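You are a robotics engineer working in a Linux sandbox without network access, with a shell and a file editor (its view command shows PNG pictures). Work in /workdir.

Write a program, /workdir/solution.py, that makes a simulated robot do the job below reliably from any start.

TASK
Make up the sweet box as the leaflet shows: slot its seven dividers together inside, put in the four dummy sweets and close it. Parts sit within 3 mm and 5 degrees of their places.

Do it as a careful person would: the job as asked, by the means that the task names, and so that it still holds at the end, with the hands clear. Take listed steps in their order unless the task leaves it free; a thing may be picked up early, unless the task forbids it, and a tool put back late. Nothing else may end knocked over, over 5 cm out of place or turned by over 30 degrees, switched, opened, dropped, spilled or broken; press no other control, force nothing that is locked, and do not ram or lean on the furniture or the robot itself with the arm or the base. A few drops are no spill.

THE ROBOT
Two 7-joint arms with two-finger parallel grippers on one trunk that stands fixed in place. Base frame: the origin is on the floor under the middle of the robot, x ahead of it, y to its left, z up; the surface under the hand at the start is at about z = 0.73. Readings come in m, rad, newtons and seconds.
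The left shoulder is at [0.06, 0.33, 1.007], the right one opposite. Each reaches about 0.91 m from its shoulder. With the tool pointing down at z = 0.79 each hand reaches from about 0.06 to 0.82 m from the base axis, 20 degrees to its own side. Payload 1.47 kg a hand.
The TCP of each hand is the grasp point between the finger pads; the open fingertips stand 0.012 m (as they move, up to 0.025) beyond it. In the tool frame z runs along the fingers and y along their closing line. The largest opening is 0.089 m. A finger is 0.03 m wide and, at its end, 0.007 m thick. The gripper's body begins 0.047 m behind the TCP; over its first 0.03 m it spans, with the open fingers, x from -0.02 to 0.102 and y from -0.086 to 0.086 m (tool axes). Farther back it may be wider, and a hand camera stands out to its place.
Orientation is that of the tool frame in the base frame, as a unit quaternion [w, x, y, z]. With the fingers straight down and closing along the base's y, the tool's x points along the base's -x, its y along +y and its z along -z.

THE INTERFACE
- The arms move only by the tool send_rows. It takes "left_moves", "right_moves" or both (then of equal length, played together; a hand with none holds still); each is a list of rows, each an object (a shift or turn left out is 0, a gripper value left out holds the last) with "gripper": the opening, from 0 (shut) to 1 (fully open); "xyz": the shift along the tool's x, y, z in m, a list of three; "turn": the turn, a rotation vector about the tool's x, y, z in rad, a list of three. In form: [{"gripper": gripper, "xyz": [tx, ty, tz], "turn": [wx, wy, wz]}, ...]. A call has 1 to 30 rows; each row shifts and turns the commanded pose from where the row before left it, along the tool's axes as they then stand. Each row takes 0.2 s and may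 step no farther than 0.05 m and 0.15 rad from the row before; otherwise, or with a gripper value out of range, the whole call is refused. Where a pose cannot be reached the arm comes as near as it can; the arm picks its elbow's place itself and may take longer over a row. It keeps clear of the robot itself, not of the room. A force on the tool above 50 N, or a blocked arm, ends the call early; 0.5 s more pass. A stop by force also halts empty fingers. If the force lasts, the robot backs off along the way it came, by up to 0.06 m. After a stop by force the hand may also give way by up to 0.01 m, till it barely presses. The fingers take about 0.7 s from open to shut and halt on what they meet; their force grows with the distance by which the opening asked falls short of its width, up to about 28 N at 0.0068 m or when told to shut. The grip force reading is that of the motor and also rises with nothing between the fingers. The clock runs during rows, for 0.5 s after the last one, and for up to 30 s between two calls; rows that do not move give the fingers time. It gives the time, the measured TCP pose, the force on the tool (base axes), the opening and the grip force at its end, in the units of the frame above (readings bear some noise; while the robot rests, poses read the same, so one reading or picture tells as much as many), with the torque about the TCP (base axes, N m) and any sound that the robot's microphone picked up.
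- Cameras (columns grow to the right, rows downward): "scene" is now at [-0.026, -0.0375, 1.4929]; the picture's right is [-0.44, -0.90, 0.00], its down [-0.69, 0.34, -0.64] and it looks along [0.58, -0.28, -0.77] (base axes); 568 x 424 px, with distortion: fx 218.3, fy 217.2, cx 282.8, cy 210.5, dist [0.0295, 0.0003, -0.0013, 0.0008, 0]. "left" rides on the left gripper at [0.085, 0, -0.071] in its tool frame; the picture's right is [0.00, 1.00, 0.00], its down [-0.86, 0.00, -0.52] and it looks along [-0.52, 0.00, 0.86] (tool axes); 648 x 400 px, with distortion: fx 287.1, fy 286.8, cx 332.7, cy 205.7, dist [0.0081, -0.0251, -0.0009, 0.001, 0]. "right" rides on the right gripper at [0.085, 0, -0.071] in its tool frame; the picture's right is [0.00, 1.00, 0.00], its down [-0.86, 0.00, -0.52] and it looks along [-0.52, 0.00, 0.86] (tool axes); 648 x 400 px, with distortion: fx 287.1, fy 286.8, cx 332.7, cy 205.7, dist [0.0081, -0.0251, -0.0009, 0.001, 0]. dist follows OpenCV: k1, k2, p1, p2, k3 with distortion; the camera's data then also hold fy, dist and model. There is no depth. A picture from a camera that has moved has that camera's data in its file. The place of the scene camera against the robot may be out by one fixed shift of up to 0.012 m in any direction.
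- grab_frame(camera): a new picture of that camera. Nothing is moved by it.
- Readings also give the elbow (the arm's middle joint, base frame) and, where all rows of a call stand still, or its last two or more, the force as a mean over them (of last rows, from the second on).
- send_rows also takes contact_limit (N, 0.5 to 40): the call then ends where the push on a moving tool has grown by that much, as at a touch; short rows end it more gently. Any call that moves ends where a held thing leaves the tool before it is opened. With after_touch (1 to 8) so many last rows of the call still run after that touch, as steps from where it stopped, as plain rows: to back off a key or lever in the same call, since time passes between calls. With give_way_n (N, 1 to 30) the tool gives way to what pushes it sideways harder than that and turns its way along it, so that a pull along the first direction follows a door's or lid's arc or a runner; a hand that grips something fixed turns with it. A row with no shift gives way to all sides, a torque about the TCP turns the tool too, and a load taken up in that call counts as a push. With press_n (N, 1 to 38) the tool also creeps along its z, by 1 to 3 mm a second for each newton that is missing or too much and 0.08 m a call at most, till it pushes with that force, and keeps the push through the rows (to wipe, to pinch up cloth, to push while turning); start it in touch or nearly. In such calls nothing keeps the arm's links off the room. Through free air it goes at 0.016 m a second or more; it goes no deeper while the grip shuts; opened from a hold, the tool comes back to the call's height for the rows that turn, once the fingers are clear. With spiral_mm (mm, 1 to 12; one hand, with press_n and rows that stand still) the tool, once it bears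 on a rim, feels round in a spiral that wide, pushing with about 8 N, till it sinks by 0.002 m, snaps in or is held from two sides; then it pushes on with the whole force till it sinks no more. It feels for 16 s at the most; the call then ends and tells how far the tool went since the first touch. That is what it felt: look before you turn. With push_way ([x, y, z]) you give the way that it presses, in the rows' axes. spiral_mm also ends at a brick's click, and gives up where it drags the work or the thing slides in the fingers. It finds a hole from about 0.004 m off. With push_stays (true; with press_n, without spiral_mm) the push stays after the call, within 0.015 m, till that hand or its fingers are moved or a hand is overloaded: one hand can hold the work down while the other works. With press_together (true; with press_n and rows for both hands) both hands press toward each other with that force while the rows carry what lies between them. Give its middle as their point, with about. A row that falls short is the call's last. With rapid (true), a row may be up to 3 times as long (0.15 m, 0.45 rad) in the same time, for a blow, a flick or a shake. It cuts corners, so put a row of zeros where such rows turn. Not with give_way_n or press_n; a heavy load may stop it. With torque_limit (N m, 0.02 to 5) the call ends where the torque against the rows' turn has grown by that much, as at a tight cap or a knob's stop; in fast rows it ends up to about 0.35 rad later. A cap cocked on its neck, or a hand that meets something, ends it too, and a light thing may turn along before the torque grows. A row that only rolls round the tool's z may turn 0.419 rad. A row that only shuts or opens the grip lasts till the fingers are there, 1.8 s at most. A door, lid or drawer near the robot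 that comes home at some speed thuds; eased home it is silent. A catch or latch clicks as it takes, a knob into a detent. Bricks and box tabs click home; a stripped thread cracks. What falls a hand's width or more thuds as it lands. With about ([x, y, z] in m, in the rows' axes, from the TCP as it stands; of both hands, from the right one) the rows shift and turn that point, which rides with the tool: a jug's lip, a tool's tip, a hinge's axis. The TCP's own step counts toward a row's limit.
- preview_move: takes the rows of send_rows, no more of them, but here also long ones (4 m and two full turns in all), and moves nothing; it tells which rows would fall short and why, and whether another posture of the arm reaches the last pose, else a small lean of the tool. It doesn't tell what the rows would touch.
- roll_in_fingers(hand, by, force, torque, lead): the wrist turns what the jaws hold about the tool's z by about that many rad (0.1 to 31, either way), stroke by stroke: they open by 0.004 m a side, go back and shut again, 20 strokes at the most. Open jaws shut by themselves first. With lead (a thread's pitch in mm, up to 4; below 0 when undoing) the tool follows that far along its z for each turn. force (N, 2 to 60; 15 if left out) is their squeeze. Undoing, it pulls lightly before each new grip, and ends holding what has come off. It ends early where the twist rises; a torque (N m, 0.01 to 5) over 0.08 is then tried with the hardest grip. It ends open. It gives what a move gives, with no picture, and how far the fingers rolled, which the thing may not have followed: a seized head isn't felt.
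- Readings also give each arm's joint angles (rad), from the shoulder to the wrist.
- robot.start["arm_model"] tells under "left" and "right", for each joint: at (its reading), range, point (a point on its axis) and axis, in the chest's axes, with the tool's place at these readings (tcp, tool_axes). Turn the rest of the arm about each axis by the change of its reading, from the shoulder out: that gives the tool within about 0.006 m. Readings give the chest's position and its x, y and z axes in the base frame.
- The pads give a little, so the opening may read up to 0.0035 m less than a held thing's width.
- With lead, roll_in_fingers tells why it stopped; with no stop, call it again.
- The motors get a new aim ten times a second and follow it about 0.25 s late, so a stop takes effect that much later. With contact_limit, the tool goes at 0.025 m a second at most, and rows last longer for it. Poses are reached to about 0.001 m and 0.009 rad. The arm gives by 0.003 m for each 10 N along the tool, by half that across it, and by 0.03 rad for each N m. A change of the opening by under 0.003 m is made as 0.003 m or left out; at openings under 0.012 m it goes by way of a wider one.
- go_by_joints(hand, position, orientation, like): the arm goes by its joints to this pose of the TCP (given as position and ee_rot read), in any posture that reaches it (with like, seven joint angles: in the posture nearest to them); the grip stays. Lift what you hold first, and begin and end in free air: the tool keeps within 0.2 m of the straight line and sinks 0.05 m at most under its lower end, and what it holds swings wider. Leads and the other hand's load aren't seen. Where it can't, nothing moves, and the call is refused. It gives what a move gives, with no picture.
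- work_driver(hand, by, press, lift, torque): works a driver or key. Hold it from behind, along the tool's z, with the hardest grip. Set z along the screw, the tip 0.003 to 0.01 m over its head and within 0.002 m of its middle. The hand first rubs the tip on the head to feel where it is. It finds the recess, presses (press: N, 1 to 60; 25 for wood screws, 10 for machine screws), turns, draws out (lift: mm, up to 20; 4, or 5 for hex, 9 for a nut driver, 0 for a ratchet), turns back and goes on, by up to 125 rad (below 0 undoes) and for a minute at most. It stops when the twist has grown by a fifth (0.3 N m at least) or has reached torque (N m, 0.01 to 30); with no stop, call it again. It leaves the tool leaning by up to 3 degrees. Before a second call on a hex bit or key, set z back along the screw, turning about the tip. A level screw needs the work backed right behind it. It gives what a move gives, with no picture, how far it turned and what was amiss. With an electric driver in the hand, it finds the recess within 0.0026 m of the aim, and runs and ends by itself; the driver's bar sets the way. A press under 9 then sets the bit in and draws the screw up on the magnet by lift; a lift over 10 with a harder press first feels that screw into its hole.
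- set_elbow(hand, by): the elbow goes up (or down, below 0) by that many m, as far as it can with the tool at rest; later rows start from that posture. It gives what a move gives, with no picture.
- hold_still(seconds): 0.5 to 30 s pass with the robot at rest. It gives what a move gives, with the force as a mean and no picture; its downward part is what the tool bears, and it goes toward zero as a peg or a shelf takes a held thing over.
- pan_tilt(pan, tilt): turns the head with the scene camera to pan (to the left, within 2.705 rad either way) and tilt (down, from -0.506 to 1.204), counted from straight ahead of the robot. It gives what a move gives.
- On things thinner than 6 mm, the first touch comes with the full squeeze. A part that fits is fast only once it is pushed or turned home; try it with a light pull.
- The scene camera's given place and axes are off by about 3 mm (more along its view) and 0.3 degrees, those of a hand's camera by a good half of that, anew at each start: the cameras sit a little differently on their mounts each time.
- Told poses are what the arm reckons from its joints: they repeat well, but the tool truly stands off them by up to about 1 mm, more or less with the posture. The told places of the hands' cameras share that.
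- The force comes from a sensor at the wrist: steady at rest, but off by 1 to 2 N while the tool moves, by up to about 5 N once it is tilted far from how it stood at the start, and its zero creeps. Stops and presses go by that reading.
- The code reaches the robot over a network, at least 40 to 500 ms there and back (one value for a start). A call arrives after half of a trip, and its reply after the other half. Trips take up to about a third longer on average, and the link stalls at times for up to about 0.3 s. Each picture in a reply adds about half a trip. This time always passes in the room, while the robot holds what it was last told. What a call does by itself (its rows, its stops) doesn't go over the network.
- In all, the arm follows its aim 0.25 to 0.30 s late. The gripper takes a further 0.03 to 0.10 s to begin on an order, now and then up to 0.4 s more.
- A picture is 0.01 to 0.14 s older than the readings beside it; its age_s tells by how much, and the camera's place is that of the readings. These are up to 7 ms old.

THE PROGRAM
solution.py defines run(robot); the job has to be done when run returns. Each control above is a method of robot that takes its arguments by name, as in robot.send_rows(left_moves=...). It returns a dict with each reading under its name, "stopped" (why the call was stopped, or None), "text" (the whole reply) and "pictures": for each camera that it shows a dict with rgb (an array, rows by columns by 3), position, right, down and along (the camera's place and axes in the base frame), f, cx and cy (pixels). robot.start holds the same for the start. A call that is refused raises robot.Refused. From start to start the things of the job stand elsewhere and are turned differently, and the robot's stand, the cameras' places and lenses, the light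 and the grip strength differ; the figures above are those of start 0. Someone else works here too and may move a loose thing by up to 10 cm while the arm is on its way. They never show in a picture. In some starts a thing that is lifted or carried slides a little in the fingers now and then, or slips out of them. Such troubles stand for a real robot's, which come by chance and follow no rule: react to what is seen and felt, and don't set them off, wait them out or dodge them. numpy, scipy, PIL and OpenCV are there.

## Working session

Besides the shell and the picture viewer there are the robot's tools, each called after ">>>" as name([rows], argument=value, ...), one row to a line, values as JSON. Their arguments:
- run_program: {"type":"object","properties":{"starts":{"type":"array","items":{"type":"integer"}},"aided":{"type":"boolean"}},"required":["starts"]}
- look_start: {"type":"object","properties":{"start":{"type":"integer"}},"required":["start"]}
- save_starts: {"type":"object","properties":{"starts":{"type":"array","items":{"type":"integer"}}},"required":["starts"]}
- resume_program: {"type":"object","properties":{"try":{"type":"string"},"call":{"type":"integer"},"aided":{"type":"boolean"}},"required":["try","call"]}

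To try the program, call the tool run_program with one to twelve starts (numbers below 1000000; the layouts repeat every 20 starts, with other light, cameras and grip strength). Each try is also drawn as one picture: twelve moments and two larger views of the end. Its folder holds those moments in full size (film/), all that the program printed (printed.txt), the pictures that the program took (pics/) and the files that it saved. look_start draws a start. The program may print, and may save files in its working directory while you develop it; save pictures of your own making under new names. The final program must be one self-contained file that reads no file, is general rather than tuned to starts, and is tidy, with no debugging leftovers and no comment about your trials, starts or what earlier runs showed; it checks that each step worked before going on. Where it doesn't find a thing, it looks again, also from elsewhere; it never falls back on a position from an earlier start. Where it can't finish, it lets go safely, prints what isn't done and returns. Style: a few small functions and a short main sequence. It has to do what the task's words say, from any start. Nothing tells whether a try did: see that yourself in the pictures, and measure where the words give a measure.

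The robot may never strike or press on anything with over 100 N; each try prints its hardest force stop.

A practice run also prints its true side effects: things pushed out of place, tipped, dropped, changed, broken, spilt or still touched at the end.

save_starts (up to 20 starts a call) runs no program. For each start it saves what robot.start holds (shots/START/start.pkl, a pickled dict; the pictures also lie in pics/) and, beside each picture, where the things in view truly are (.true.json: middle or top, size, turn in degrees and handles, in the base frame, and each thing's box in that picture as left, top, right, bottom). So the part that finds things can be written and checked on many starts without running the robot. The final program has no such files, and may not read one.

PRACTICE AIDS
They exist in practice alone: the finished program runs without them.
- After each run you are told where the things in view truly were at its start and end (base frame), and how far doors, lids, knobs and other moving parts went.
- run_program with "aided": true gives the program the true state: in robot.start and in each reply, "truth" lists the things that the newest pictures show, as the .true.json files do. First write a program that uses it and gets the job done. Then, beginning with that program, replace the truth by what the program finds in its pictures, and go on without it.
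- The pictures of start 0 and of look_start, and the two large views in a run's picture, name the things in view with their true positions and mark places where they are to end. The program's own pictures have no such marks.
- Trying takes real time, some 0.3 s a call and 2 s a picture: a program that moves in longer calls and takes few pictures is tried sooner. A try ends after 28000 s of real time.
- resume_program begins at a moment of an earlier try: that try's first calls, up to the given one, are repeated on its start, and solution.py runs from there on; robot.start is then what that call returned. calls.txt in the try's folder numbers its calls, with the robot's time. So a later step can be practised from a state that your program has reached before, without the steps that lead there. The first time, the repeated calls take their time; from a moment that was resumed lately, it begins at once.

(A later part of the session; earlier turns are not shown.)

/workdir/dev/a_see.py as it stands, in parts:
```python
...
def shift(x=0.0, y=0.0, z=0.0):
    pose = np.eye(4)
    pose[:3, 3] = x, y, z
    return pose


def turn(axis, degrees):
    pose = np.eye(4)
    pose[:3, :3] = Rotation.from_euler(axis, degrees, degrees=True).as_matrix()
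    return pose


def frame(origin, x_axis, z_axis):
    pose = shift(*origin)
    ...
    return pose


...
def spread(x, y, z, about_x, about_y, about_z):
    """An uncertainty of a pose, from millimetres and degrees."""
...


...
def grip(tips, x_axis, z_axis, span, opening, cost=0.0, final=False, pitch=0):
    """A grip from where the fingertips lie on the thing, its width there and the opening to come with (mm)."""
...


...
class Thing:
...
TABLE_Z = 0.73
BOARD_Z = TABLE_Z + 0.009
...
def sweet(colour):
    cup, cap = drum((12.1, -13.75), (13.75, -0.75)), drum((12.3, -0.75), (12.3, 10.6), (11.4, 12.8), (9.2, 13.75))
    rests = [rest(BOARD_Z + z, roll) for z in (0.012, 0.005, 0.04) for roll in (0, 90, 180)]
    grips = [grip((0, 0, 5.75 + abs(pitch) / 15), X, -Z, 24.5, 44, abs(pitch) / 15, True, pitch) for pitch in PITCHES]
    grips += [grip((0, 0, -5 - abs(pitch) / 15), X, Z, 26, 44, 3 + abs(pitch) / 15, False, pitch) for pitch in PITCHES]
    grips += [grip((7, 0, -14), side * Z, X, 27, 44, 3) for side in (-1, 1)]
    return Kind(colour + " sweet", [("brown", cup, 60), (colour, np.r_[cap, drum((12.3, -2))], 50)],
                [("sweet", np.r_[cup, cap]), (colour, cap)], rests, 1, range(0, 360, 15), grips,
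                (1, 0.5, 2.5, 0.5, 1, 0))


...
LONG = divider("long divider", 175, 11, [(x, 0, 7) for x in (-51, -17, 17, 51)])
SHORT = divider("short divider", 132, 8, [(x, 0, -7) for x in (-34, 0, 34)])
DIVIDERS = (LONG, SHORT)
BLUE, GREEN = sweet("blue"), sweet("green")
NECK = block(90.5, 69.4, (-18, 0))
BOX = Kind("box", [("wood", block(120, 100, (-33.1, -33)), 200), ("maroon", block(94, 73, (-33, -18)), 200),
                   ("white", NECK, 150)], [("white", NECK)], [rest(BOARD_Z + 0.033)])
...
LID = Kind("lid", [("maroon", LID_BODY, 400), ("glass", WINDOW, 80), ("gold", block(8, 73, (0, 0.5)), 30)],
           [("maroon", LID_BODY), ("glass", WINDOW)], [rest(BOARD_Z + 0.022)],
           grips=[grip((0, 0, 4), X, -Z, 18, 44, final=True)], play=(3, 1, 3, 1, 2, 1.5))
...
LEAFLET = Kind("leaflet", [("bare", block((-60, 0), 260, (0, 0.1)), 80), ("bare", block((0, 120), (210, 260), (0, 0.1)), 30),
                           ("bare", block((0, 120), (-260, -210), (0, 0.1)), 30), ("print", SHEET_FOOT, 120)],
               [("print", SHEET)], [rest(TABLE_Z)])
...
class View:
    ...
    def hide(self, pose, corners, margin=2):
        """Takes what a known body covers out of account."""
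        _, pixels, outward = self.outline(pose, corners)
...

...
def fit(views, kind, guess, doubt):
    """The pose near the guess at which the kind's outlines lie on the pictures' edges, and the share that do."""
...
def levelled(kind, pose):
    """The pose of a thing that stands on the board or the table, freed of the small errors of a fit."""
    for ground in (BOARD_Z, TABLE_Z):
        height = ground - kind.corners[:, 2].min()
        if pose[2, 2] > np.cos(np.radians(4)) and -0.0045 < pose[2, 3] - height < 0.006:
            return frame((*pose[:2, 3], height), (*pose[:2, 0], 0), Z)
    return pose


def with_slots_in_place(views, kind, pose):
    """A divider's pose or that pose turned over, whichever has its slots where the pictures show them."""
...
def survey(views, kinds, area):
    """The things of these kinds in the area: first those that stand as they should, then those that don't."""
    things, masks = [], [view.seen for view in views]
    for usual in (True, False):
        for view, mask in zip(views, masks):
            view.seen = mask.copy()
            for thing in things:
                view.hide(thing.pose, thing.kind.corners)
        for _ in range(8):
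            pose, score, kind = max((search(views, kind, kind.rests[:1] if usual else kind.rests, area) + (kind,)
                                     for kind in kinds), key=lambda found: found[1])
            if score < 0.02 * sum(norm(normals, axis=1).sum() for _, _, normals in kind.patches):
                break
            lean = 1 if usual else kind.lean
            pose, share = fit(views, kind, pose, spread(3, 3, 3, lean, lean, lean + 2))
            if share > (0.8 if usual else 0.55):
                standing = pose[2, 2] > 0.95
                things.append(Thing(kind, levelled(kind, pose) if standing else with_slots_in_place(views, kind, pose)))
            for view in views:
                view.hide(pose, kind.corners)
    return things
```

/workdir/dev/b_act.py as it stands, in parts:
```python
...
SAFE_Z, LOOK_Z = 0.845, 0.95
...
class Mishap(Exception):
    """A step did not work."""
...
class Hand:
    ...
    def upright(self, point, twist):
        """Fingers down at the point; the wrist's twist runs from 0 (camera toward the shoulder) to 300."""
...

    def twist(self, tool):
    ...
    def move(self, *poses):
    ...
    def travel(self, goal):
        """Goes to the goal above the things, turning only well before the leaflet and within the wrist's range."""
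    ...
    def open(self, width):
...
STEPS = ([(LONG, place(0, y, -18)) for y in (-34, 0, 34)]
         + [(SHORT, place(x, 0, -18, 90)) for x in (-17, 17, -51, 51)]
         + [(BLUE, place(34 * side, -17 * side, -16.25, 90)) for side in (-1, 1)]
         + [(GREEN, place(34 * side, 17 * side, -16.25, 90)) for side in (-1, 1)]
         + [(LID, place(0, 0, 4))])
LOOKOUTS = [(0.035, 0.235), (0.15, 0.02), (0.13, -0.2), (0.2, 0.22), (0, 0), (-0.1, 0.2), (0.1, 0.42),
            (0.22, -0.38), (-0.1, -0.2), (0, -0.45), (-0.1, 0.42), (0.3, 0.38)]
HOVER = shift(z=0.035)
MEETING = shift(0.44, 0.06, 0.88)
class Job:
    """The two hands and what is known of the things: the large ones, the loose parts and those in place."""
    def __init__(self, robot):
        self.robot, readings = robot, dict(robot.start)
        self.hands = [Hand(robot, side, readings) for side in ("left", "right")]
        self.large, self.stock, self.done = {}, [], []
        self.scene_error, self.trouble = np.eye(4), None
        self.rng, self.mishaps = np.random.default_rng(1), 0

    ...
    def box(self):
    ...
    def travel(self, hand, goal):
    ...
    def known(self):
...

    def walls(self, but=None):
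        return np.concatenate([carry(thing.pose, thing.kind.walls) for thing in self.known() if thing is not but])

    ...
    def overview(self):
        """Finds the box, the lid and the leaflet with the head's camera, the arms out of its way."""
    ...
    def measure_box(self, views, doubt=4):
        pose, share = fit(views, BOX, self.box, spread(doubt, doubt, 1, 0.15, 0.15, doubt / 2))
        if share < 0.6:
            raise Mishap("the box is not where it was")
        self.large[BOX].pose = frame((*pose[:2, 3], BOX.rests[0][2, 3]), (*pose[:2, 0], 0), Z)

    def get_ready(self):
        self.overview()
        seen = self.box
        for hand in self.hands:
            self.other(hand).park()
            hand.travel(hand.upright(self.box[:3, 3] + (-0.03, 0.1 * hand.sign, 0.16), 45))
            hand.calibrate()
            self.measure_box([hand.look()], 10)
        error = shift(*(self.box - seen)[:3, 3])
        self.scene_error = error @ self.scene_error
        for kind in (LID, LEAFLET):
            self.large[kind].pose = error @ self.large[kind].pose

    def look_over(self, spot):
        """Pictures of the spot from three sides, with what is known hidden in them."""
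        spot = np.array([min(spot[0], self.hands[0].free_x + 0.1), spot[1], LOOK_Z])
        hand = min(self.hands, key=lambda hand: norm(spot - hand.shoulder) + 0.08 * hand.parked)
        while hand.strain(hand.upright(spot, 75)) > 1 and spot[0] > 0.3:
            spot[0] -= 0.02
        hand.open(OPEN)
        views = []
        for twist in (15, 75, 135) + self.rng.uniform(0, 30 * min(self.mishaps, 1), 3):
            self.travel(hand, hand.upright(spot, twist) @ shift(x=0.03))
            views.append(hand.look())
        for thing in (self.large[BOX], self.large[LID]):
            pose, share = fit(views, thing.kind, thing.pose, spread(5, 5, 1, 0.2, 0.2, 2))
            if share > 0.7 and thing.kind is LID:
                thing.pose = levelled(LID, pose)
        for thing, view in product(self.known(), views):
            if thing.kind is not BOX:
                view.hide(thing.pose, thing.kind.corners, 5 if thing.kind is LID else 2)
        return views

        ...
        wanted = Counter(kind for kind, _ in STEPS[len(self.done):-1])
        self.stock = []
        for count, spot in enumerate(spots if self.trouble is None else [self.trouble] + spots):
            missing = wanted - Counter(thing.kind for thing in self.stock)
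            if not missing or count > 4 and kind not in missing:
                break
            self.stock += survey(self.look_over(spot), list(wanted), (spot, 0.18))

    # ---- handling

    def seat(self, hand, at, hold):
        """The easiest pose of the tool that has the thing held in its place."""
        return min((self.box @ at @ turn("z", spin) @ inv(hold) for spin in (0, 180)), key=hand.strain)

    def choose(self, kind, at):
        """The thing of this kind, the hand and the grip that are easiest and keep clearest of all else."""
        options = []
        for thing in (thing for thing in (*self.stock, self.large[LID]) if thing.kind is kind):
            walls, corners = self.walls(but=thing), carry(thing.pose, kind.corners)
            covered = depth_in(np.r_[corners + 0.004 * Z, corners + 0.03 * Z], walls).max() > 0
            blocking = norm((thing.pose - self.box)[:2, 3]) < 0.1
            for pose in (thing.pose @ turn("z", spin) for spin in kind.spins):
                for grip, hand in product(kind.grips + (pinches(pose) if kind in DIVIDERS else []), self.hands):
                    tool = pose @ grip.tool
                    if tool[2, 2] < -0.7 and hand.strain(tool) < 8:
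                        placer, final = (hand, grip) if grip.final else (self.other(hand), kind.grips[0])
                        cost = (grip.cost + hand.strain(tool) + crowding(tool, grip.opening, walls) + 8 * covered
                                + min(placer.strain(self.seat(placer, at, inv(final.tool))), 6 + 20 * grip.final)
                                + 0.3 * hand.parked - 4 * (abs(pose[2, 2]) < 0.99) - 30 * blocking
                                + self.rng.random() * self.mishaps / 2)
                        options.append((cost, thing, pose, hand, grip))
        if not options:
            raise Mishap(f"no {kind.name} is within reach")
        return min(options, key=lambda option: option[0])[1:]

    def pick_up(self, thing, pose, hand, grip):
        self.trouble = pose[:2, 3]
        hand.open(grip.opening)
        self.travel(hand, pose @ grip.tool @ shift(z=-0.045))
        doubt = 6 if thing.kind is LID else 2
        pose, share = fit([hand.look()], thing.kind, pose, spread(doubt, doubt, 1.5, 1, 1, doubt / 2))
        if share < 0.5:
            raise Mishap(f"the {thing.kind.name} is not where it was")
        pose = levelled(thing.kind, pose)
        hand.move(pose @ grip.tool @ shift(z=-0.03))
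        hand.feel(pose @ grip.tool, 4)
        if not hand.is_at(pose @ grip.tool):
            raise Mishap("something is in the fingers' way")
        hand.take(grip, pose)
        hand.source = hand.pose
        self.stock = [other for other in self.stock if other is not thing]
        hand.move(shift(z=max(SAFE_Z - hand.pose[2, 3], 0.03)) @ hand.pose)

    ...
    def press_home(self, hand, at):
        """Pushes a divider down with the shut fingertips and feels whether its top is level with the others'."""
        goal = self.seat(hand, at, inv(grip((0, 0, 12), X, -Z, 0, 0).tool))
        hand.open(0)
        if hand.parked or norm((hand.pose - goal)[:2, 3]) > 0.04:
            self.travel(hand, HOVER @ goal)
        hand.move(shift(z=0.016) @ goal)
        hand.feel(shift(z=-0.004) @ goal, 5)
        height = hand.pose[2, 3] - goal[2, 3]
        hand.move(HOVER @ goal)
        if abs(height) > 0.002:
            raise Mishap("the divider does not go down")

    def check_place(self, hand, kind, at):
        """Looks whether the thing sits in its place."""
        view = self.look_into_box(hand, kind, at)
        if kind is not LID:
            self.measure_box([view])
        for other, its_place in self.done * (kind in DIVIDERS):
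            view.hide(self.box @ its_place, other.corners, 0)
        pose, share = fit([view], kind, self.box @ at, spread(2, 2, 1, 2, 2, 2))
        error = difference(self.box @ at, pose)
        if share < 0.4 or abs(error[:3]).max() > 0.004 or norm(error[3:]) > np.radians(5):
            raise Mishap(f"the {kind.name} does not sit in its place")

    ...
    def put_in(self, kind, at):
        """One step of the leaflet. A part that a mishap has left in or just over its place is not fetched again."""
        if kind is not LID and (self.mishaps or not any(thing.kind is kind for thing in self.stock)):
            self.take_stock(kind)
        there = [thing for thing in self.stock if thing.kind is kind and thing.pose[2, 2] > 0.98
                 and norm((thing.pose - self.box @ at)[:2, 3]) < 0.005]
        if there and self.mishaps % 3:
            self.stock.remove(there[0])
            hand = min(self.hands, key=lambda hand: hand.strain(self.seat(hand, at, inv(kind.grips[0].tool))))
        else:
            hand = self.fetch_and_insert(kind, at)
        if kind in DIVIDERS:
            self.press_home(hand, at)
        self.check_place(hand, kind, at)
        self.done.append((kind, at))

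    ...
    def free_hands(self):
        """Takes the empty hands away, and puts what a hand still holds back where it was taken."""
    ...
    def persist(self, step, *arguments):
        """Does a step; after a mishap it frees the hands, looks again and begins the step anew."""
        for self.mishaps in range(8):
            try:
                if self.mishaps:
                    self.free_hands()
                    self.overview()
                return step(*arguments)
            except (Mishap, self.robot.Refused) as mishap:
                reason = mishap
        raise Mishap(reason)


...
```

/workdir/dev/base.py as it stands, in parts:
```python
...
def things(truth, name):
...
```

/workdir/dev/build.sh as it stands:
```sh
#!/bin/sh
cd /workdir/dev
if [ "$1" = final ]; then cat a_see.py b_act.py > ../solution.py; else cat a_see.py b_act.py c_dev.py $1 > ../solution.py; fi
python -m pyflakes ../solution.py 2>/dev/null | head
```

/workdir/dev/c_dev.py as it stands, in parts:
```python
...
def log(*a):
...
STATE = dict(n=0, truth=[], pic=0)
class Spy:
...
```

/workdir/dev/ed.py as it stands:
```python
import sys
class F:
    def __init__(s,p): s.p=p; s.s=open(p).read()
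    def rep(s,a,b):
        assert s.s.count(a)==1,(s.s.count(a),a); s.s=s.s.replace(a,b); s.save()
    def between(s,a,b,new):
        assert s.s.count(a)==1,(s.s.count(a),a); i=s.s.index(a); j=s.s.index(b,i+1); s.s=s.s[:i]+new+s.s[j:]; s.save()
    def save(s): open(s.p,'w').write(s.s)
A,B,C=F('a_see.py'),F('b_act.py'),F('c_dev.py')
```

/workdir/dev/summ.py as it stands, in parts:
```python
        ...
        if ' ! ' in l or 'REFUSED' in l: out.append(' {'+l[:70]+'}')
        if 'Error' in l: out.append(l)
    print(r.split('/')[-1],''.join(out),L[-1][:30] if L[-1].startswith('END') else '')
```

>>> run_program(starts=[29,7,38,9], aided=true)

```text
start 29: the program ran to its end; ended at 703 s after 508 calls; force stops 0; side effects: none; picture: runs/018_start29/film.png
truly, at the start (base frame, m): long divider middle [0.478, 0.18, 0.751], turned -90.0 degrees; long divider middle [0.586, 0.18, 0.751], turned -90.0 degrees; long divider middle [0.658, 0.18, 0.751], turned -90.0 degrees; short divider middle [0.442, 0.18, 0.751], turned -90.0 degrees; short divider middle [0.514, 0.18, 0.751], turned -90.0 degrees; short divider middle [0.55, 0.18, 0.751], turned -90.0 degrees; short divider middle [0.622, 0.18, 0.751], turned -90.0 degrees; green dummy sweet middle [0.65, 0.035, 0.753], turned 90.0 degrees; blue dummy sweet middle [0.637, -0.21, 0.753], turned -37.0 degrees; green dummy sweet middle [0.634, -0.151, 0.753], turned -134.0 degrees; blue dummy sweet middle [0.65, -0.025, 0.753], turned 90.0 degrees; window lid middle [0.484, -0.308, 0.758], turned 143.0 degrees; sweet box middle [0.515, -0.055, 0.755], turned -90.0 degrees; divider board middle [0.55, -0.055, 0.739], turned -90.0 degrees
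truly, at the end (base frame, m): long divider middle [0.481, -0.054, 0.754], turned -90.0 degrees; long divider middle [0.515, -0.054, 0.754], turned -90.0 degrees; long divider middle [0.549, -0.054, 0.754], turned -90.0 degrees; short divider middle [0.515, -0.003, 0.754], turned -180.0 degrees; short divider middle [0.516, -0.105, 0.754], turned -180.0 degrees; short divider middle [0.515, -0.037, 0.754], turned -180.0 degrees; short divider middle [0.516, -0.071, 0.754], turned -180.0 degrees; green dummy sweet middle [0.497, -0.02, 0.756], turned 62.0 degrees; blue dummy sweet middle [0.498, -0.088, 0.756], turned 6.0 degrees; green dummy sweet middle [0.532, -0.088, 0.756], turned -99.0 degrees; blue dummy sweet middle [0.532, -0.021, 0.756], turned 117.0 degrees; window lid middle [0.515, -0.054, 0.773], turned 90.0 degrees
197 mishap press_home the divider does not go down
259 mishap press_home the divider does not go down
286 mishap press_home the divider does not go down

start 7: the program ran to its end; ended at 585 s after 461 calls; force stops 0; side effects: none; picture: runs/018_start7/film.png
truly, at the start (base frame, m): long divider middle [0.428, 0.08, 0.751], turned -90.0 degrees; long divider middle [0.536, 0.08, 0.751], turned -90.0 degrees; long divider middle [0.608, 0.08, 0.751], turned -90.0 degrees; short divider middle [0.392, 0.08, 0.751], turned -90.0 degrees; short divider middle [0.464, 0.08, 0.751], turned -90.0 degrees; short divider middle [0.5, 0.08, 0.751], turned -90.0 degrees; short divider middle [0.572, 0.08, 0.751], turned -90.0 degrees; green dummy sweet middle [0.625, -0.043, 0.753], turned -107.0 degrees; blue dummy sweet middle [0.609, -0.351, 0.753], turned -94.0 degrees; green dummy sweet middle [0.695, 0.109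, 0.744], turned -105.0 degrees; blue dummy sweet middle [0.634, -0.096, 0.753], turned -85.0 degrees; window lid middle [0.507, -0.47, 0.758], turned 10.0 degrees; sweet box middle [0.465, -0.155, 0.755], turned -90.0 degrees; divider board middle [0.5, -0.155, 0.739], turned -90.0 degrees; sweet box leaflet middle [0.807, -0.184, 0.863], turned -92.0 degrees
truly, at the end (base frame, m): long divider middle [0.464, -0.155, 0.754], turned -90.0 degrees; long divider middle [0.498, -0.155, 0.754], turned -90.0 degrees; long divider middle [0.43, -0.155, 0.754], turned -90.0 degrees; short divider middle [0.464, -0.103, 0.754], turned 0.0 degrees; short divider middle [0.464, -0.205, 0.754], turned 0.0 degrees; short divider middle [0.464, -0.137, 0.754], turned 0.0 degrees; short divider middle [0.464, -0.172, 0.754], turned 0.0 degrees; green dummy sweet middle [0.48, -0.189, 0.756], turned -83.0 degrees; blue dummy sweet middle [0.446, -0.188, 0.756], turned -32.0 degrees; green dummy sweet middle [0.444, -0.12, 0.756], turned 118.0 degrees; blue dummy sweet middle [0.48, -0.12, 0.756], turned -44.0 degrees; window lid middle [0.464, -0.154, 0.773], turned 90.0 degrees; sweet box middle [0.464, -0.155, 0.755], turned -90.0 degrees; divider board middle [0.499, -0.155, 0.739], turned -90.0 degrees

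start 38: the program ran to its end; ended at 1613 s after 1036 calls; force stops 0; side effects: none; picture: runs/018_start38/film.png
truly, at the start (base frame, m): long divider middle [0.378, 0.03, 0.751], turned -90.0 degrees; long divider middle [0.486, 0.03, 0.751], turned -90.0 degrees; long divider middle [0.558, 0.03, 0.751], turned -90.0 degrees; short divider middle [0.342, 0.03, 0.751], turned -90.0 degrees; short divider middle [0.414, 0.03, 0.751], turned -90.0 degrees; short divider middle [0.45, 0.03, 0.751], turned -90.0 degrees; short divider middle [0.522, 0.03, 0.751], turned -90.0 degrees; green dummy sweet middle [0.574, -0.093, 0.753], turned 125.0 degrees; blue dummy sweet middle [0.552, -0.396, 0.753], turned -172.0 degrees; green dummy sweet middle [0.577, -0.243, 0.753], turned -121.0 degrees; blue dummy sweet middle [0.567, -0.322, 0.753], turned 129.0 degrees; window lid middle [0.428, -0.497, 0.758], turned 93.0 degrees; sweet box middle [0.415, -0.205, 0.755], turned -90.0 degrees; divider board middle [0.45, -0.205, 0.739], turned -90.0 degrees
truly, at the end (base frame, m): long divider middle [0.379, -0.204, 0.754], turned -89.0 degrees; long divider middle [0.413, -0.204, 0.754], turned -90.0 degrees; long divider middle [0.447, -0.204, 0.754], turned -90.0 degrees; short divider middle [0.413, -0.153, 0.754], turned 0.0 degrees; short divider middle [0.414, -0.255, 0.754], turned 0.0 degrees; short divider middle [0.413, -0.187, 0.754], turned 1.0 degrees; short divider middle [0.413, -0.221, 0.754], turned 0.0 degrees; green dummy sweet middle [0.43, -0.237, 0.756], turned 148.0 degrees; blue dummy sweet middle [0.43, -0.169, 0.756], turned -101.0 degrees; green dummy sweet middle [0.393, -0.173, 0.756], turned -98.0 degrees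; blue dummy sweet middle [0.396, -0.238, 0.756], turned 176.0 degrees; window lid middle [0.428, -0.497, 0.758], turned 93.0 degrees; sweet box middle [0.413, -0.204, 0.755], turned -89.0 degrees; divider board middle [0.449, -0.205, 0.739], turned -90.0 degrees
383 mishap pick_up the green sweet is not where it was
413 mishap insert stopped in row 6 (right hand): the held thing left the tool; the comma
584 mishap choose no green sweet is within reach
753 mishap choose no green sweet is within reach
837 mishap pick_up something is in the fingers' way
863 mishap pick_up something is in the fingers' way
948 mishap pick_up something is in the fingers' way
1031 mishap pick_up the green sweet is not where it was
Not done: green sweet, lid (the green sweet is not where it was)

start 9: the program ran to its end; ended at 539 s after 426 calls; force stops 0; side effects: none; picture: runs/018_start9/film.png
truly, at the start (base frame, m): long divider middle [0.478, 0.18, 0.751], turned -90.0 degrees; long divider middle [0.586, 0.18, 0.751], turned -90.0 degrees; long divider middle [0.658, 0.18, 0.751], turned -90.0 degrees; short divider middle [0.442, 0.18, 0.751], turned -90.0 degrees; short divider middle [0.514, 0.18, 0.751], turned -90.0 degrees; short divider middle [0.55, 0.18, 0.751], turned -90.0 degrees; short divider middle [0.622, 0.18, 0.751], turned -90.0 degrees; green dummy sweet middle [0.65, 0.035, 0.753], turned 90.0 degrees; blue dummy sweet middle [0.637, -0.21, 0.753], turned -37.0 degrees; green dummy sweet middle [0.634, -0.151, 0.753], turned -134.0 degrees; blue dummy sweet middle [0.65, -0.025, 0.753], turned 90.0 degrees; window lid middle [0.484, -0.308, 0.758], turned 143.0 degrees; sweet box middle [0.515, -0.055, 0.755], turned -90.0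 degrees; divider board middle [0.55, -0.055, 0.739], turned -90.0 degrees; sweet box leaflet middle [0.822, -0.087, 0.863], turned -87.0 degrees
truly, at the end (base frame, m): long divider middle [0.48, -0.057, 0.754], turned -90.0 degrees; long divider middle [0.514, -0.057, 0.754], turned -90.0 degrees; long divider middle [0.548, -0.057, 0.754], turned -90.0 degrees; short divider middle [0.514, -0.006, 0.754], turned -180.0 degrees; short divider middle [0.515, -0.108, 0.754], turned -180.0 degrees; short divider middle [0.514, -0.04, 0.754], turned -180.0 degrees; short divider middle [0.514, -0.074, 0.754], turned -180.0 degrees; green dummy sweet middle [0.497, -0.023, 0.756], turned 63.0 degrees; blue dummy sweet middle [0.497, -0.09, 0.756], turned 9.0 degrees; green dummy sweet middle [0.531, -0.09, 0.756], turned -99.0 degrees; blue dummy sweet middle [0.53, -0.022, 0.756], turned 116.0 degrees; window lid middle [0.513, -0.057, 0.773], turned 90.0 degrees
```

```bash
cd /workdir/dev; python summ.py 018
```

```text
018_start29  | L:L 0 p-2 | L:L -0 p-2 | L:L -0 p-2 | S:L 7 p-2 | S:L 6 p-2 <197 press_home the divider does not go down> | S: p-2 | S:L 9 p-2 <259 press_home the divider does not go down> | S: p-2 <286 press_home the divider does not go down> | S: p-2 | S:L 6 p-2 | B:R 5(-1.1,-1.1) | B:R 6(-1.1,0.6) | G:R 5(-0.9,0.1) | G:L 1(0.5,0.) | L:R -1(0.4,0.4) END calls 508 cpu 38.288844167
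018_start38  | L:R 0 p-0 | L:R 2 p-0 | L:R 0 p-0 | S:R 8 p-0 | S:R 8 p-0 | S:R 9 p-0 | S:R 7 p-0 | B:R 4(-0.5,0.2) | B:R 3(-0.4,0.6) | G:R 4(-0.6,-0.2) | G:R <383 pick_up the green sweet is not where it was> | G:R {413   ! STOP stopped in row 6 (right hand): the held thing left the to} <413 insert stopped in row 6 (right hand): the held thing left th> | G: <584 choose no green sweet is within reach> | G: <753 choose no green sweet is within reach> | G:R <837 pick_up something is in the fingers' way> | G:R <863 pick_up something is in the fingers' way> | G:R <948 pick_up something is in the fingers' way> | G:R <1031 pick_up the green sweet is not where it was> END calls 1036 cpu 68.90289865
018_start7  | L:R -0 p0 | L:R -0 p0 | L:R -0 p0 | S:R 9 p0 | S:R 8 p0 | S:R 9 p0 | S:R 9 p1 | B:R 6(-0.7,-0.5) | B:R 6(-0.8,-0.9) | G:R 4(-0.7,0.1) | G:LH 5(-2.4,-0.7) | L:R 0(0.3,-0.3) END calls 461 cpu 21.759218937
018_start9  | L:L -0 p-0 | L:L 0 p-0 | L:L -0 p-0 | S:L 8 p-0 | S:L 8 p0 | S:L 10 p0 | S:L 7 p-0 | B:R 6(-0.9,-0.6) | B:R 6(-0.2,-0.7) | G:R 5(-0.8,0.1) | G:L 6(-1.,0.6) | L:R -0(-0.6,0.2) END calls 426 cpu 23.000716992
```

```bash
cd /workdir; grep "measure_box" runs/018_start29/log.txt | awk '{print $1,$8,$9}' | head -12 | tr '\n' ' '; echo; awk '$1>372 && $1<870' runs/018_start38/log.txt | grep -v "jump\|overview\|measure_box\|fit look_over\|look_over" | cut -c1-185 | head -50; ls runs/018_start38/p04[0-5]*; cd dev; python events.py 018_start38 018_start29 | cut -c1-200
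```

```text
9 -0.0553 0.7709] 18 -0.0557 0.7723] 59 -0.0552 0.7708] 80 -0.0551 0.7709] 94 -0.0555 0.7706] 109 -0.0556 0.771 123 -0.0557 0.7711] 138 -0.0552 0.7711] 152 -0.0547 0.7707] 169 -0.0549 0.7706] 183 -0.055 0.7704] 229 -0.0551 0.7705] 
378    fit check_place green sweet q0.77 [ 0.4304 -0.2372  0.7557] [-179.    -0.2    0.1] d [-0.6 -0.2 -0.1] [ 0.1 -0.2  0.3] err [ 0.4 -0.2 -0.3] T yaw 148.0 tilt 0
378 put_in green sweet
378   choose ('right', array([ 0.577, -0.243,  0.753]), array([143.4,   0. ,   0. ]), 'grip', 0, 'twist 46 strain 0.01')
378 pick_up right
383    fit pick_up green sweet q0.00 [ 0.5772 -0.2432  0.7528] [143.4   0.    0. ] d [0. 0. 0.] [ 0.  0. -0.] err [ 18.2 -75.2  -0.2] T yaw -118.0 tilt 0
383 MISHAP in pick_up the green sweet is not where it was
383 free_hands
389 put_in green sweet
389 take_stock green sweet
402    fit survey green sweet q0.84 [ 0.5583 -0.1683  0.7521] [-68.4  -0.6  -0.3] d [1.1 0.  1.1] [-0.3 -0.6  0.3] err [-0.7 -0.3 -0.9] T yaw -118.0 tilt 0
402   choose ('right', array([ 0.558, -0.168,  0.753]), array([156.6,   0. ,   0. ]), 'grip', 0, 'twist 41 strain 0.01')
402 pick_up right
407    fit pick_up green sweet q0.97 [ 0.5586 -0.1686  0.7528] [156.5   0.   -0. ] d [-0.3  0.2  0.1] [-0.   0.  -0.1] err [-0.4 -0.6 -0.2] T yaw -118.0 tilt 0
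409   feel False left [-0.3  0.3 -0. ] z 0.7835 F [-0.3, -0.6, 0.1] M [0.09, -0.04, 0.0]
411   take 0.0243 20.2 F [-0.3, -0.6, 0.3]
412 insert right green sweet
413   ! STOP stopped in row 6 (right hand): the held thing left the tool; the commanded pose is now the measured one
413 MISHAP in insert stopped in row 6 (right hand): the held thing left the tool; the commanded pose is now the measured one
413 free_hands
419 put_in green sweet
419 take_stock green sweet
432    fit survey green sweet q0.00 [ 0.3972 -0.168   0.751 ] [134.  -0.   0.] d [ 0.  0. -0.] [-0.  0. -0.] err [ 4.2  5.  -5. ] T yaw -98.0 tilt 0
432    fit survey green sweet q0.00 [ 0.4011 -0.1711  0.7482] [-119.2   -1.4    0.1] d [-0.  0.  0.] [-0.  0.  0.] err [ 8.1  1.9 -7.8] T yaw -98.0 tilt 0
456    fit survey green sweet q0.00 [ 0.3963 -0.1694  0.751 ] [136.2  -0.   -0. ] d [0. 0. 0.] [-0. -0. -0.] err [ 3.3  3.6 -5. ] T yaw -98.0 tilt 0
456    fit survey green sweet q0.00 [ 0.3934 -0.1715  0.7472] [139.1  -1.1   2.2] d [ 0. -0.  0.] [-0. -0. -0.] err [ 0.4  1.5 -8.8] T yaw -98.0 tilt 0
491    fit survey green sweet q0.60 [ 0.3926 -0.1755  0.7597] [137.    0.1   0.1] d [1.3 2.1 8.7] [ 0.1  0.1 -0.3] err [-0.4 -2.5  3.7] T yaw -98.0 tilt 0
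491    fit survey green sweet q0.47 [ 0.396  -0.1792  0.7444] [99.3  3.9  2.5] d [-3.1  0.6  2. ] [0.  0.  0.1] err [  3.   -6.2 -11.6] T yaw -98.0 tilt 0
584 MISHAP in choose no green sweet is within reach
584 free_hands
589 put_in green sweet
589 take_stock green sweet
601    fit survey green sweet q0.37 [ 0.389  -0.1708  0.7536] [151.9   0.   -0. ] d [3.7 4.1 2.6] [-0.  0. -0.] err [-4.   2.2 -2.4] T yaw -98.0 tilt 0
601    fit survey green sweet q0.27 [ 0.3926 -0.1747  0.7541] [128.3   1.3   0. ] d [-2.9  5.7  2.9] [-0.  0.  0.] err [-0.4 -1.7 -1.9] T yaw -98.0 tilt 0
625    fit survey green sweet q0.33 [ 0.3962 -0.1753  0.7535] [133.2  -0.   -0.1] d [-3.9  5.1  2.5] [-0.1 -0.  -0.3] err [ 3.2 -2.3 -2.5] T yaw -98.0 tilt 0
625    fit survey green sweet q0.23 [ 0.3918 -0.1782  0.744 ] [116.4   0.4  -1.8] d [-5.3  3.7  2.5] [-0.  -0.1 -0.2] err [ -1.2  -5.2 -12. ] T yaw -98.0 tilt 0
660    fit survey green sweet q0.66 [ 0.3932 -0.1764  0.7566] [122.4  -0.    0.1] d [-0.2  0.5  5.6] [ 0.1 -0.   0.1] err [ 0.2 -3.4  0.6] T yaw -98.0 tilt 0
660    fit survey green sweet q0.55 [ 0.3936 -0.1791  0.7471] [100.5   0.4   1.6] d [-4.8  3.4  3.1] [-0.  -0.1 -0.3] err [ 0.6 -6.1 -8.9] T yaw -98.0 tilt 0
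753 MISHAP in choose no green sweet is within reach
753 free_hands
758 put_in green sweet
758 take_stock green sweet
770    fit survey green sweet q0.00 [ 0.4016 -0.1634  0.751 ] [-89.7  -0.    0. ] d [ 0.  0. -0.] [ 0.  0. -0.] err [ 8.6  9.6 -5. ] T yaw -98.0 tilt 0
770    fit survey green sweet q0.00 [ 0.3979 -0.1741  0.7412] [-121.5    0.9    1.2] d [0. 0. 0.] [-0. -0.  0.] err [  4.9  -1.1 -14.8] T yaw -98.0 tilt 0
794    fit survey green sweet q0.37 [ 0.3962 -0.1771  0.7516] [158.4   0.    0. ] d [-0.8  1.8  0.6] [ 0.  0. -0.] err [ 3.2 -4.1 -4.4] T yaw -98.0 tilt 0
794    fit survey green sweet q0.33 [ 0.3965 -0.1767  0.7517] [163.7   2.1   0.4] d [0.5 1.  0.6] [-0.   0.  -0.2] err [ 3.5 -3.7 -4.3] T yaw -98.0 tilt 0
830    fit survey green sweet q0.62 [ 0.3931 -0.1761  0.7584] [102.1  -0.   -0. ] d [-1.8  1.3  7.4] [-0.  -0.  -0.2] err [ 0.1 -3.1  2.4] T yaw -98.0 tilt 0
830    fit survey green sweet q0.65 [ 0.3953 -0.1781  0.7482] [-85.7  -0.5   0.2] d [ 7.7 -2.8  6.5] [-0.   0.1 -0.1] err [ 2.3 -5.1 -7.8] T yaw -98.0 tilt 0
830   choose ('right', array([ 0.395, -0.178,  0.744]), array([79.3,  0. ,  0. ]), 'grip', 0, 'twist 125 strain 0.15')
830 pick_up right
835    fit pick_up green sweet q0.52 [ 0.3923 -0.1803  0.7467] [79.4  0.  -0.4] d [-2.8  2.6  3. ] [-0.4  0.   0.1] err [-0.7 -7.3 -9.3] T yaw -98.0 tilt 0
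runs/018_start38/p0402.pkl
runs/018_start38/p0407.pkl
runs/018_start38/p0419.pkl
runs/018_start38/p0424.pkl
runs/018_start38/p0428.pkl
runs/018_start38/p0432.pkl
runs/018_start38/p0436.pkl
runs/018_start38/p0440.pkl
runs/018_start38/p0444.pkl
runs/018_start38/p0448.pkl
runs/018_start38/p0452.pkl
runs/018_start38/p0456.pkl
== 018_start38
   4 new sweet box leaflet [0.752, -0.195, 0.863] -93.0 0 hand dist 0.390 t 11.2
   100 slide long divider [-0.2, -0.1, 24.8] -> [-0.6, 0.5, 26.8] 0 -> 0 z 0.8448
   333 slide blue dummy sweet [0.0, 0.8, 30.8] -> [-0.8, 0.5, 32.4] 1 -> 1 z 0.8214
   381 new green dummy sweet [0.567, -0.205, 0.753] -120.0 0 hand dist 0.086 t 547.8
   382 new green dummy sweet [0.559, -0.168, 0.753] -118.0 0 hand dist 0.109 t 548.9
   413 STOP stopped in row 6 (right hand): the held thing left the tool; the commanded pose is now the measured one
   413 new green dummy sweet [0.393, -0.173, 0.756] -98.0 0 hand dist 0.089 t 599.8
== 018_start29
   4 new sweet box leaflet [0.822, -0.087, 0.863] -87.0 0 hand dist 0.363 t 10.6
   329 slide short divider [-0.8, 0.0, 29.3] -> [-1.3, 0.3, 28.4] 2 -> 0 z 0.8184
```

```bash
cd /workdir/dev; python - <<'E'
from ed import *
A.rep('''    grips += [grip((7, 0, -14)''','''    grips += [grip((0, 0, 9.5), X, -Z, 24.5, 33, 1.5, True)]
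    grips += [grip((7, 0, -14)''')
A.rep('''DIVIDERS = (LONG, SHORT)
BLUE, GREEN = sweet("blue"), sweet("green")
''','''BLUE, GREEN = sweet("blue"), sweet("green")
DIVIDERS, SWEETS = (LONG, SHORT), (BLUE, GREEN)
''')
A.rep('''            if share > (0.8 if usual else 0.55):
''','''            twice = kind in SWEETS and any(norm((thing.pose - pose)[:3, 3]) < 0.02 for thing in things)
            if share > (0.8 if usual else 0.45 if kind in SWEETS else 0.55) and not twice:
''')
A.rep('''    for ground in (BOARD_Z, TABLE_Z):''','''    for ground in (BOARD_Z, TABLE_Z):''')
B.rep('''frame((*pose[:2, 3], BOX.rests[0][2, 3]), (*pose[:2, 0], 0), Z)''','''frame(pose[:3, 3], (*pose[:2, 0], 0), Z)''')
B.rep('''        error = shift(*(self.box - seen)[:3, 3])''','''        error = shift(*(self.box - seen)[:2, 3])''')
B.between('''    def look_over(self, spot):''','''        spot = np.array''','''    def look_over(self, spot):
        """Pictures of the spot from three sides."""
''')
B.between('''        for thing in (self.large[BOX], self.large[LID]):''','''    # ---- handling''','''        for kind in (BOX, LID):
            pose, share = fit(views, kind, self.large[kind].pose, spread(5, 5, 1, 0.2, 0.2, 2))
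            if share > 0.7 and norm(pose[:2, 3] - spot[:2]) < 0.25:
                self.large[kind].pose = frame(pose[:3, 3], (*pose[:2, 0], 0), Z)
        return views

    def take_stock(self, kind):
        """Looks over the table, first where something went wrong, till it has the loose parts of this sort."""
        sort = DIVIDERS if kind in DIVIDERS else SWEETS
        wanted = Counter(kind for kind, _ in STEPS[len(self.done):] if kind in sort)
        spots = [self.trouble] * (self.mishaps > 0) + [self.box[:2, 3] + spot for spot in LOOKOUTS[sort]]
        self.stock = []
        for count, spot in enumerate(spots):
            missing = wanted - Counter(thing.kind for thing in self.stock)
            if not missing or count > 3 and kind not in missing:
                break
            views = self.look_over(spot)
            for thing, view in product(self.known(), views):
                if thing.kind in (*sort, LID, LEAFLET):
                    view.hide(thing.pose, thing.kind.corners, 5 if thing.kind is LID else 2)
            self.stock += survey(views, list(wanted), (spot, 0.18))

''')
B.between('LOOKOUTS = ','HOVER =','''AROUND = [(-0.1, 0.2), (0.1, 0.42), (0.22, -0.38), (-0.1, -0.2), (0, -0.45), (-0.1, 0.42), (0.3, 0.38)]
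LOOKOUTS = {DIVIDERS: [(0.035, 0.235), (0, 0), (0.15, 0.02), (0.2, 0.22), (0.13, -0.2)] + AROUND,
            SWEETS: [(0.15, 0.02), (0.13, -0.2), (0.2, 0.22), (0, 0), (0.035, 0.235)] + AROUND}
''')
B.rep('''        self.scene_error, self.trouble = np.eye(4), None''','''        self.scene_error, self.trouble = np.eye(4), MEETING[:2, 3]''')
B.rep('''        if abs(height) > 0.002:''','''        if not -0.0035 < height < 0.002:''')
B.rep('''        if share < 0.4 or abs(error[:3]).max() > 0.004 or norm(error[3:]) > np.radians(5):''',
'''        if share < 0.4 or norm(error[:2]) > 0.003 or abs(error[2]) > 0.003 or norm(error[3:]) > np.radians(5):''')
B.rep("if there and self.mishaps % 3:","if there and self.mishaps % 2:")
B.rep('''        for self.mishaps in range(8):''','''        for self.mishaps in range(TRIES):''')
B.rep('''HOVER = shift''','''TRIES = 10
HOVER = shift''')
B.rep('''        pose = levelled(thing.kind, pose)
''','''        if not self.is_in_box(thing):
            pose = levelled(thing.kind, pose)
''')
B.rep('''            blocking = norm((thing.pose - self.box)[:2, 3]) < 0.1
''','')
B.rep("- 30 * blocking","- 30 * self.is_in_box(thing)")
B.rep('''    def walls(self''','''    def is_in_box(self, thing):
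        return (abs((inv(self.box) @ thing.pose)[:2, 3]) < (0.094, 0.073)).all()

    def walls(self''')
A.rep('''                standing = pose[2, 2] > 0.95
                things.append(Thing(kind, levelled(kind, pose) if standing else with_slots_in_place(views, kind, pose)))
''','''                things.append(Thing(kind, pose if pose[2, 2] > 0.95 else with_slots_in_place(views, kind, pose)))
''')
B.rep('''            self.stock += survey(views, list(wanted), (spot, 0.18))
''','''            for thing in survey(views, list(wanted), (spot, 0.18)):
                self.stock.append(thing if self.is_in_box(thing) else Thing(thing.kind, levelled(thing.kind, thing.pose)))
''')
E
cat > d_drop.py <<'E'


# ---- drop tests
TRIES = 60
def drop_run(robot, first, last, drops, seed, u_range=(0, 1)):
    robot = Spy(robot); job = Job(robot); rng = np.random.default_rng(seed)
    for h in job.hands:
        h.open(max(h.width, 0.02)); h.move(shift(z=max(0.9 - h.pose[2, 3], 0.001)) @ h.pose)
    job.persist(job.get_ready); job.done = STEPS[:first]
    real = Job.insert; st = dict(left=0, src=None, base=0)
    def insert(self, hand, kind, at):
        if st['src'] is None: st['src'] = hand.source @ hand.hold
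        if not st['left']: return real(self, hand, kind, at)
        st['left'] -= 1
        u = rng.uniform(*u_range)
        end = HOVER @ self.seat(hand, at, hand.hold)
        a = min((frame(st['src'][:3, 3], (*st['src'][:2, 0], 0), Z) @ turn('z', s) @ inv(hand.hold) for s in (0, 180)), key=hand.strain)
        if u < 0.3: goal = shift(*rng.normal(0, .002, 2), 0.02 + (SAFE_Z - a[2, 3] - 0.02) * u / 0.3) @ a
        else:
            a[2, 3] = end[2, 3] = SAFE_Z; v = (u - 0.3) / 0.7
            goal = hand.upright((1 - v) * a[:3, 3] + v * end[:3, 3], (1 - v) * hand.twist(a) + v * hand.twist(end))
        goal = goal @ turn('x', rng.normal(0, 2)) @ turn('y', rng.normal(0, 3))
        self.travel(hand, goal); hand.open(hand.width + 0.015); self.trouble = goal[:2, 3]
        robot.grab_frame(camera=hand.side)
        c = [t for t in STATE['truth'] if t['name'].split()[0] == kind.name.split()[0].replace('lid', 'window') and (t['tilt'] > 4 or norm(np.array(t['centre'][:2]) - goal[:2, 3]) < 0.02)]
        log(STATE['n'], 'DROP', f'u{u:.2f}', [(((np.array(t['centre']) - self.box[:3, 3] * [1, 1, 0]) * 1e3).round().astype(int).tolist(), t['yaw'], t['tilt']) for t in c])
        st['n'] = 0
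        raise Mishap('dropped')
    Job.insert = insert
    for kind, at in STEPS[first:last]:
        st.update(left=drops, src=None, n=-1)
        while True:
            st['n'] += 1; job.mishaps = st['n'] + (st['left'] < drops and st['n'] == 0)
            if st['n'] > 6: log('GAVE UP'); return
            try:
                if job.mishaps: job.free_hands(); job.overview()
                job.put_in(kind, at); break
            except (Mishap, robot.Refused) as e: pass
    job.free_hands(); log('END')
E
cat > d1.py <<'E'
def run(robot): drop_run(robot, 0, 2, 3, int(abs(robot.start['left_position'][0]) * 1e4))
E
cat d_drop.py d1.py > d.py; ./build.sh d.py
sed -i "s/        if 'Error' in l/        if len(w)>1 and w[1]=='DROP': out.append('\\\\n    '+l)\n        if 'GAVE' in l: out.append(' GAVE UP')\n        if 'Error' in l/" summ.py
```

```text
(no output)
```

>>> run_program(starts=[3,4,5], aided=true)

```text
start 3: the program ran to its end; ended at 572 s after 355 calls; force stops 0; side effects: none; picture: runs/019_start3/film.png
truly, at the start (base frame, m): long divider middle [0.378, 0.23, 0.751], turned -90.0 degrees; long divider middle [0.486, 0.23, 0.751], turned -90.0 degrees; long divider middle [0.558, 0.23, 0.751], turned -90.0 degrees; short divider middle [0.342, 0.23, 0.751], turned -90.0 degrees; short divider middle [0.414, 0.23, 0.751], turned -90.0 degrees; short divider middle [0.45, 0.23, 0.751], turned -90.0 degrees; short divider middle [0.522, 0.23, 0.751], turned -90.0 degrees; green dummy sweet middle [0.537, 0.0, 0.753], turned -179.0 degrees; blue dummy sweet middle [0.582, 0.03, 0.753], turned 157.0 degrees; green dummy sweet middle [0.538, -0.175, 0.753], turned 64.0 degrees; blue dummy sweet middle [0.695, 0.275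, 0.744], turned -37.0 degrees; window lid middle [0.48, -0.303, 0.758], turned -8.0 degrees; sweet box middle [0.415, -0.005, 0.755], turned -90.0 degrees; divider board middle [0.45, -0.005, 0.739], turned -90.0 degrees; sweet box leaflet middle [0.732, -0.003, 0.863], turned -93.0 degrees
truly, at the end (base frame, m): long divider middle [0.415, -0.005, 0.754], turned -90.0 degrees; long divider middle [0.449, -0.005, 0.754], turned -90.0 degrees; long divider middle [0.477, 0.102, 0.74], turned 178.0 degrees; short divider middle [0.341, 0.23, 0.751], turned -90.0 degrees; short divider middle [0.413, 0.23, 0.751], turned -90.0 degrees; short divider middle [0.449, 0.23, 0.751], turned -90.0 degrees; short divider middle [0.521, 0.23, 0.751], turned -90.0 degrees; green dummy sweet middle [0.537, 0.0, 0.753], turned -179.0 degrees; blue dummy sweet middle [0.582, 0.03, 0.753], turned 157.0 degrees; green dummy sweet middle [0.538, -0.175, 0.753], turned 64.0 degrees; blue dummy sweet middle [0.695, 0.275, 0.744], turned -37.0 degrees; window lid middle [0.48, -0.303, 0.758], turned -8.0 degrees
49 mishap put_in dropped
107 mishap put_in dropped
140 mishap put_in dropped
239 mishap put_in dropped
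272 mishap put_in dropped
303 mishap put_in stopped in row 1 (left hand): the held thing left the tool; the comman

start 4: the program ran to its end; ended at 845 s after 632 calls; force stops 0; side effects: none; picture: runs/019_start4/film.png
truly, at the start (base frame, m): long divider middle [0.328, 0.18, 0.751], turned -90.0 degrees; long divider middle [0.436, 0.18, 0.751], turned -90.0 degrees; long divider middle [0.508, 0.18, 0.751], turned -90.0 degrees; short divider middle [0.292, 0.18, 0.751], turned -90.0 degrees; short divider middle [0.364, 0.18, 0.751], turned -90.0 degrees; short divider middle [0.4, 0.18, 0.751], turned -90.0 degrees; short divider middle [0.472, 0.18, 0.751], turned -90.0 degrees; green dummy sweet middle [0.538, 0.003, 0.753], turned -80.0 degrees; blue dummy sweet middle [0.488, -0.233, 0.753], turned -45.0 degrees; green dummy sweet middle [0.501, -0.05, 0.753], turned -108.0 degrees; blue dummy sweet middle [0.509, -0.129, 0.753], turned -79.0 degrees; window lid middle [0.329, -0.265, 0.758], turned 178.0 degrees; sweet box middle [0.365, -0.055, 0.755], turned -90.0 degrees; divider board middle [0.4, -0.055, 0.739], turned -90.0 degrees; sweet box leaflet middle [0.69, -0.174, 0.863], turned -85.0 degrees
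truly, at the end (base frame, m): long divider middle [0.357, -0.057, 0.754], turned -89.0 degrees; long divider middle [0.468, 0.1, 0.758], turned -90.0 degrees; long divider middle [0.391, -0.056, 0.754], turned -89.0 degrees; short divider middle [0.291, 0.18, 0.751], turned -90.0 degrees; short divider middle [0.363, 0.136, 0.751], turned -91.0 degrees; short divider middle [0.399, 0.18, 0.751], turned -90.0 degrees; short divider middle [0.471, 0.18, 0.751], turned -90.0 degrees; green dummy sweet middle [0.537, 0.003, 0.753], turned -80.0 degrees; blue dummy sweet middle [0.488, -0.233, 0.753], turned -45.0 degrees; green dummy sweet middle [0.501, -0.05, 0.753], turned -108.0 degrees; blue dummy sweet middle [0.509, -0.129, 0.753], turned -79.0 degrees; window lid middle [0.329, -0.265, 0.758], turned 178.0 degrees
49 mishap put_in dropped
88 mishap pick_up the long divider is not where it was
138 mishap put_in dropped
325 mishap put_in dropped
399 mishap put_in dropped
441 mishap put_in stopped in row 1 (left hand): the held thing left the tool; the comman
510 mishap put_in dropped
550 mishap pick_up the long divider is not where it was
580 mishap insert stopped in row 4 (left hand): the held thing left the tool; the comman

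start 5: the program ran to its end; ended at 1170 s after 789 calls; force stops 0; side effects: none; picture: runs/019_start5/film.png
truly, at the start (base frame, m): long divider middle [0.328, 0.08, 0.751], turned -90.0 degrees; long divider middle [0.436, 0.08, 0.751], turned -90.0 degrees; long divider middle [0.508, 0.08, 0.751], turned -90.0 degrees; short divider middle [0.292, 0.08, 0.751], turned -90.0 degrees; short divider middle [0.364, 0.08, 0.751], turned -90.0 degrees; short divider middle [0.4, 0.08, 0.751], turned -90.0 degrees; short divider middle [0.472, 0.08, 0.751], turned -90.0 degrees; green dummy sweet middle [0.5, -0.065, 0.753], turned 90.0 degrees; blue dummy sweet middle [0.488, -0.229, 0.753], turned -180.0 degrees; green dummy sweet middle [0.534, -0.169, 0.753], turned 13.0 degrees; blue dummy sweet middle [0.5, -0.125, 0.753], turned 90.0 degrees; window lid middle [0.385, -0.388, 0.758], turned -105.0 degrees; sweet box middle [0.365, -0.155, 0.755], turned -90.0 degrees; divider board middle [0.4, -0.155, 0.739], turned -90.0 degrees; sweet box leaflet middle [0.7, -0.09, 0.863], turned -86.0 degrees
truly, at the end (base frame, m): long divider middle [0.398, -0.16, 0.754], turned -90.0 degrees; long divider middle [0.364, -0.16, 0.754], turned -90.0 degrees; long divider middle [0.44, -0.064, 0.751], turned -90.0 degrees; short divider middle [0.291, 0.08, 0.751], turned -90.0 degrees; short divider middle [0.363, 0.08, 0.751], turned -90.0 degrees; short divider middle [0.399, 0.08, 0.751], turned -90.0 degrees; short divider middle [0.471, 0.08, 0.751], turned -90.0 degrees; green dummy sweet middle [0.499, -0.065, 0.753], turned 90.0 degrees; blue dummy sweet middle [0.487, -0.229, 0.753], turned -180.0 degrees; green dummy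 sweet middle [0.533, -0.169, 0.753], turned 13.0 degrees; blue dummy sweet middle [0.499, -0.125, 0.753], turned 90.0 degrees; window lid middle [0.385, -0.388, 0.758], turned -104.0 degrees; sweet box middle [0.364, -0.161, 0.755], turned -90.0 degrees; divider board middle [0.399, -0.155, 0.739], turned -90.0 degrees
49 mishap put_in dropped
94 mishap put_in dropped
287 mishap put_in dropped
367 mishap put_in dropped
441 mishap put_in dropped
513 mishap put_in dropped
695 mishap pick_up something is in the fingers' way
```

```bash
cd /workdir/dev; python summ.py 019
```

```text
019_start3  | L:L
    49 DROP u0.51 [([123, 160, 747], -91.0, 90)] <49 put_in dropped> | L:LH
    107 DROP u0.69 [([62, 107, 740], 177.0, 90)] <107 put_in dropped> | L:L
    140 DROP u0.77 [([47, 65, 767], -151.0, 82), ([62, 107, 740], 177.0, 90)] <140 put_in dropped> | L:LH 0 p-0 | L:R
    239 DROP u0.52 [([-26, 164, 768], -89.0, 12), ([63, 106, 740], 178.0, 90)] <239 put_in dropped> | L:L
    272 DROP u0.46 [([-26, 183, 760], -92.0, 0), ([63, 107, 740], 178.0, 90)] <272 put_in dropped> | L:L {303   ! STOP stopped in row 1 (left hand): the held thing left the too} <303 put_in stopped in row 1 (left hand): the held thing left the> | L:L 0 p-0 END
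019_start4  | L:L
    49 DROP u0.97 [([39, 10, 770], -90.0, 11)] <49 put_in dropped> | L:L <88 pick_up the long divider is not where it was> | L:R
    138 DROP u0.84 [([59, 53, 775], -90.0, 15)] <138 put_in dropped> | L:L
    325 DROP u0.54 [([104, 155, 758], -90.0, 5), ([59, 54, 775], -90.0, 15)] <325 put_in dropped> | L:L -1 p-0 | L:L
    399 DROP u0.67 [([-14, 114, 779], -92.0, 13), ([111, 156, 758], -90.0, 5)] <399 put_in dropped> | L:L {441   ! STOP stopped in row 1 (left hand): the held thing left the too} <441 put_in stopped in row 1 (left hand): the held thing left the> | L:RH
    510 DROP u0.82 [([-9, 58, 776], -91.0, 15), ([111, 156, 758], -90.0, 5)] <510 put_in dropped> | L:L <550 pick_up the long divider is not where it was> | L:L {580   ! STOP stopped in row 4 (left hand): the held thing left the too} <580 insert stopped in row 4 (left hand): the held thing left the> | L:L -0 p-0 END
019_start5  | L:L
    49 DROP u0.35 [([139, 218, 760], -90.0, 0)] <49 put_in dropped> | L:L
    94 DROP u0.74 [([78, 91, 751], -90.0, 0)] <94 put_in dropped> | L:L
    287 DROP u0.10 [([143, 237, 751], -90.0, 0)] <287 put_in dropped> | L:L 0 p-0 | L:L
    367 DROP u0.81 [([20, 62, 777], -91.0, 16)] <367 put_in dropped> | L:R
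    441 DROP u0.37 [([65, 210, 760], -89.0, 0)] <441 put_in dropped> | L:R
    513 DROP u0.12 [([71, 234, 757], -90.0, 9)] <513 put_in dropped> | L:L <695 pick_up something is in the fingers' way> | L:R 9 p-0 END
```

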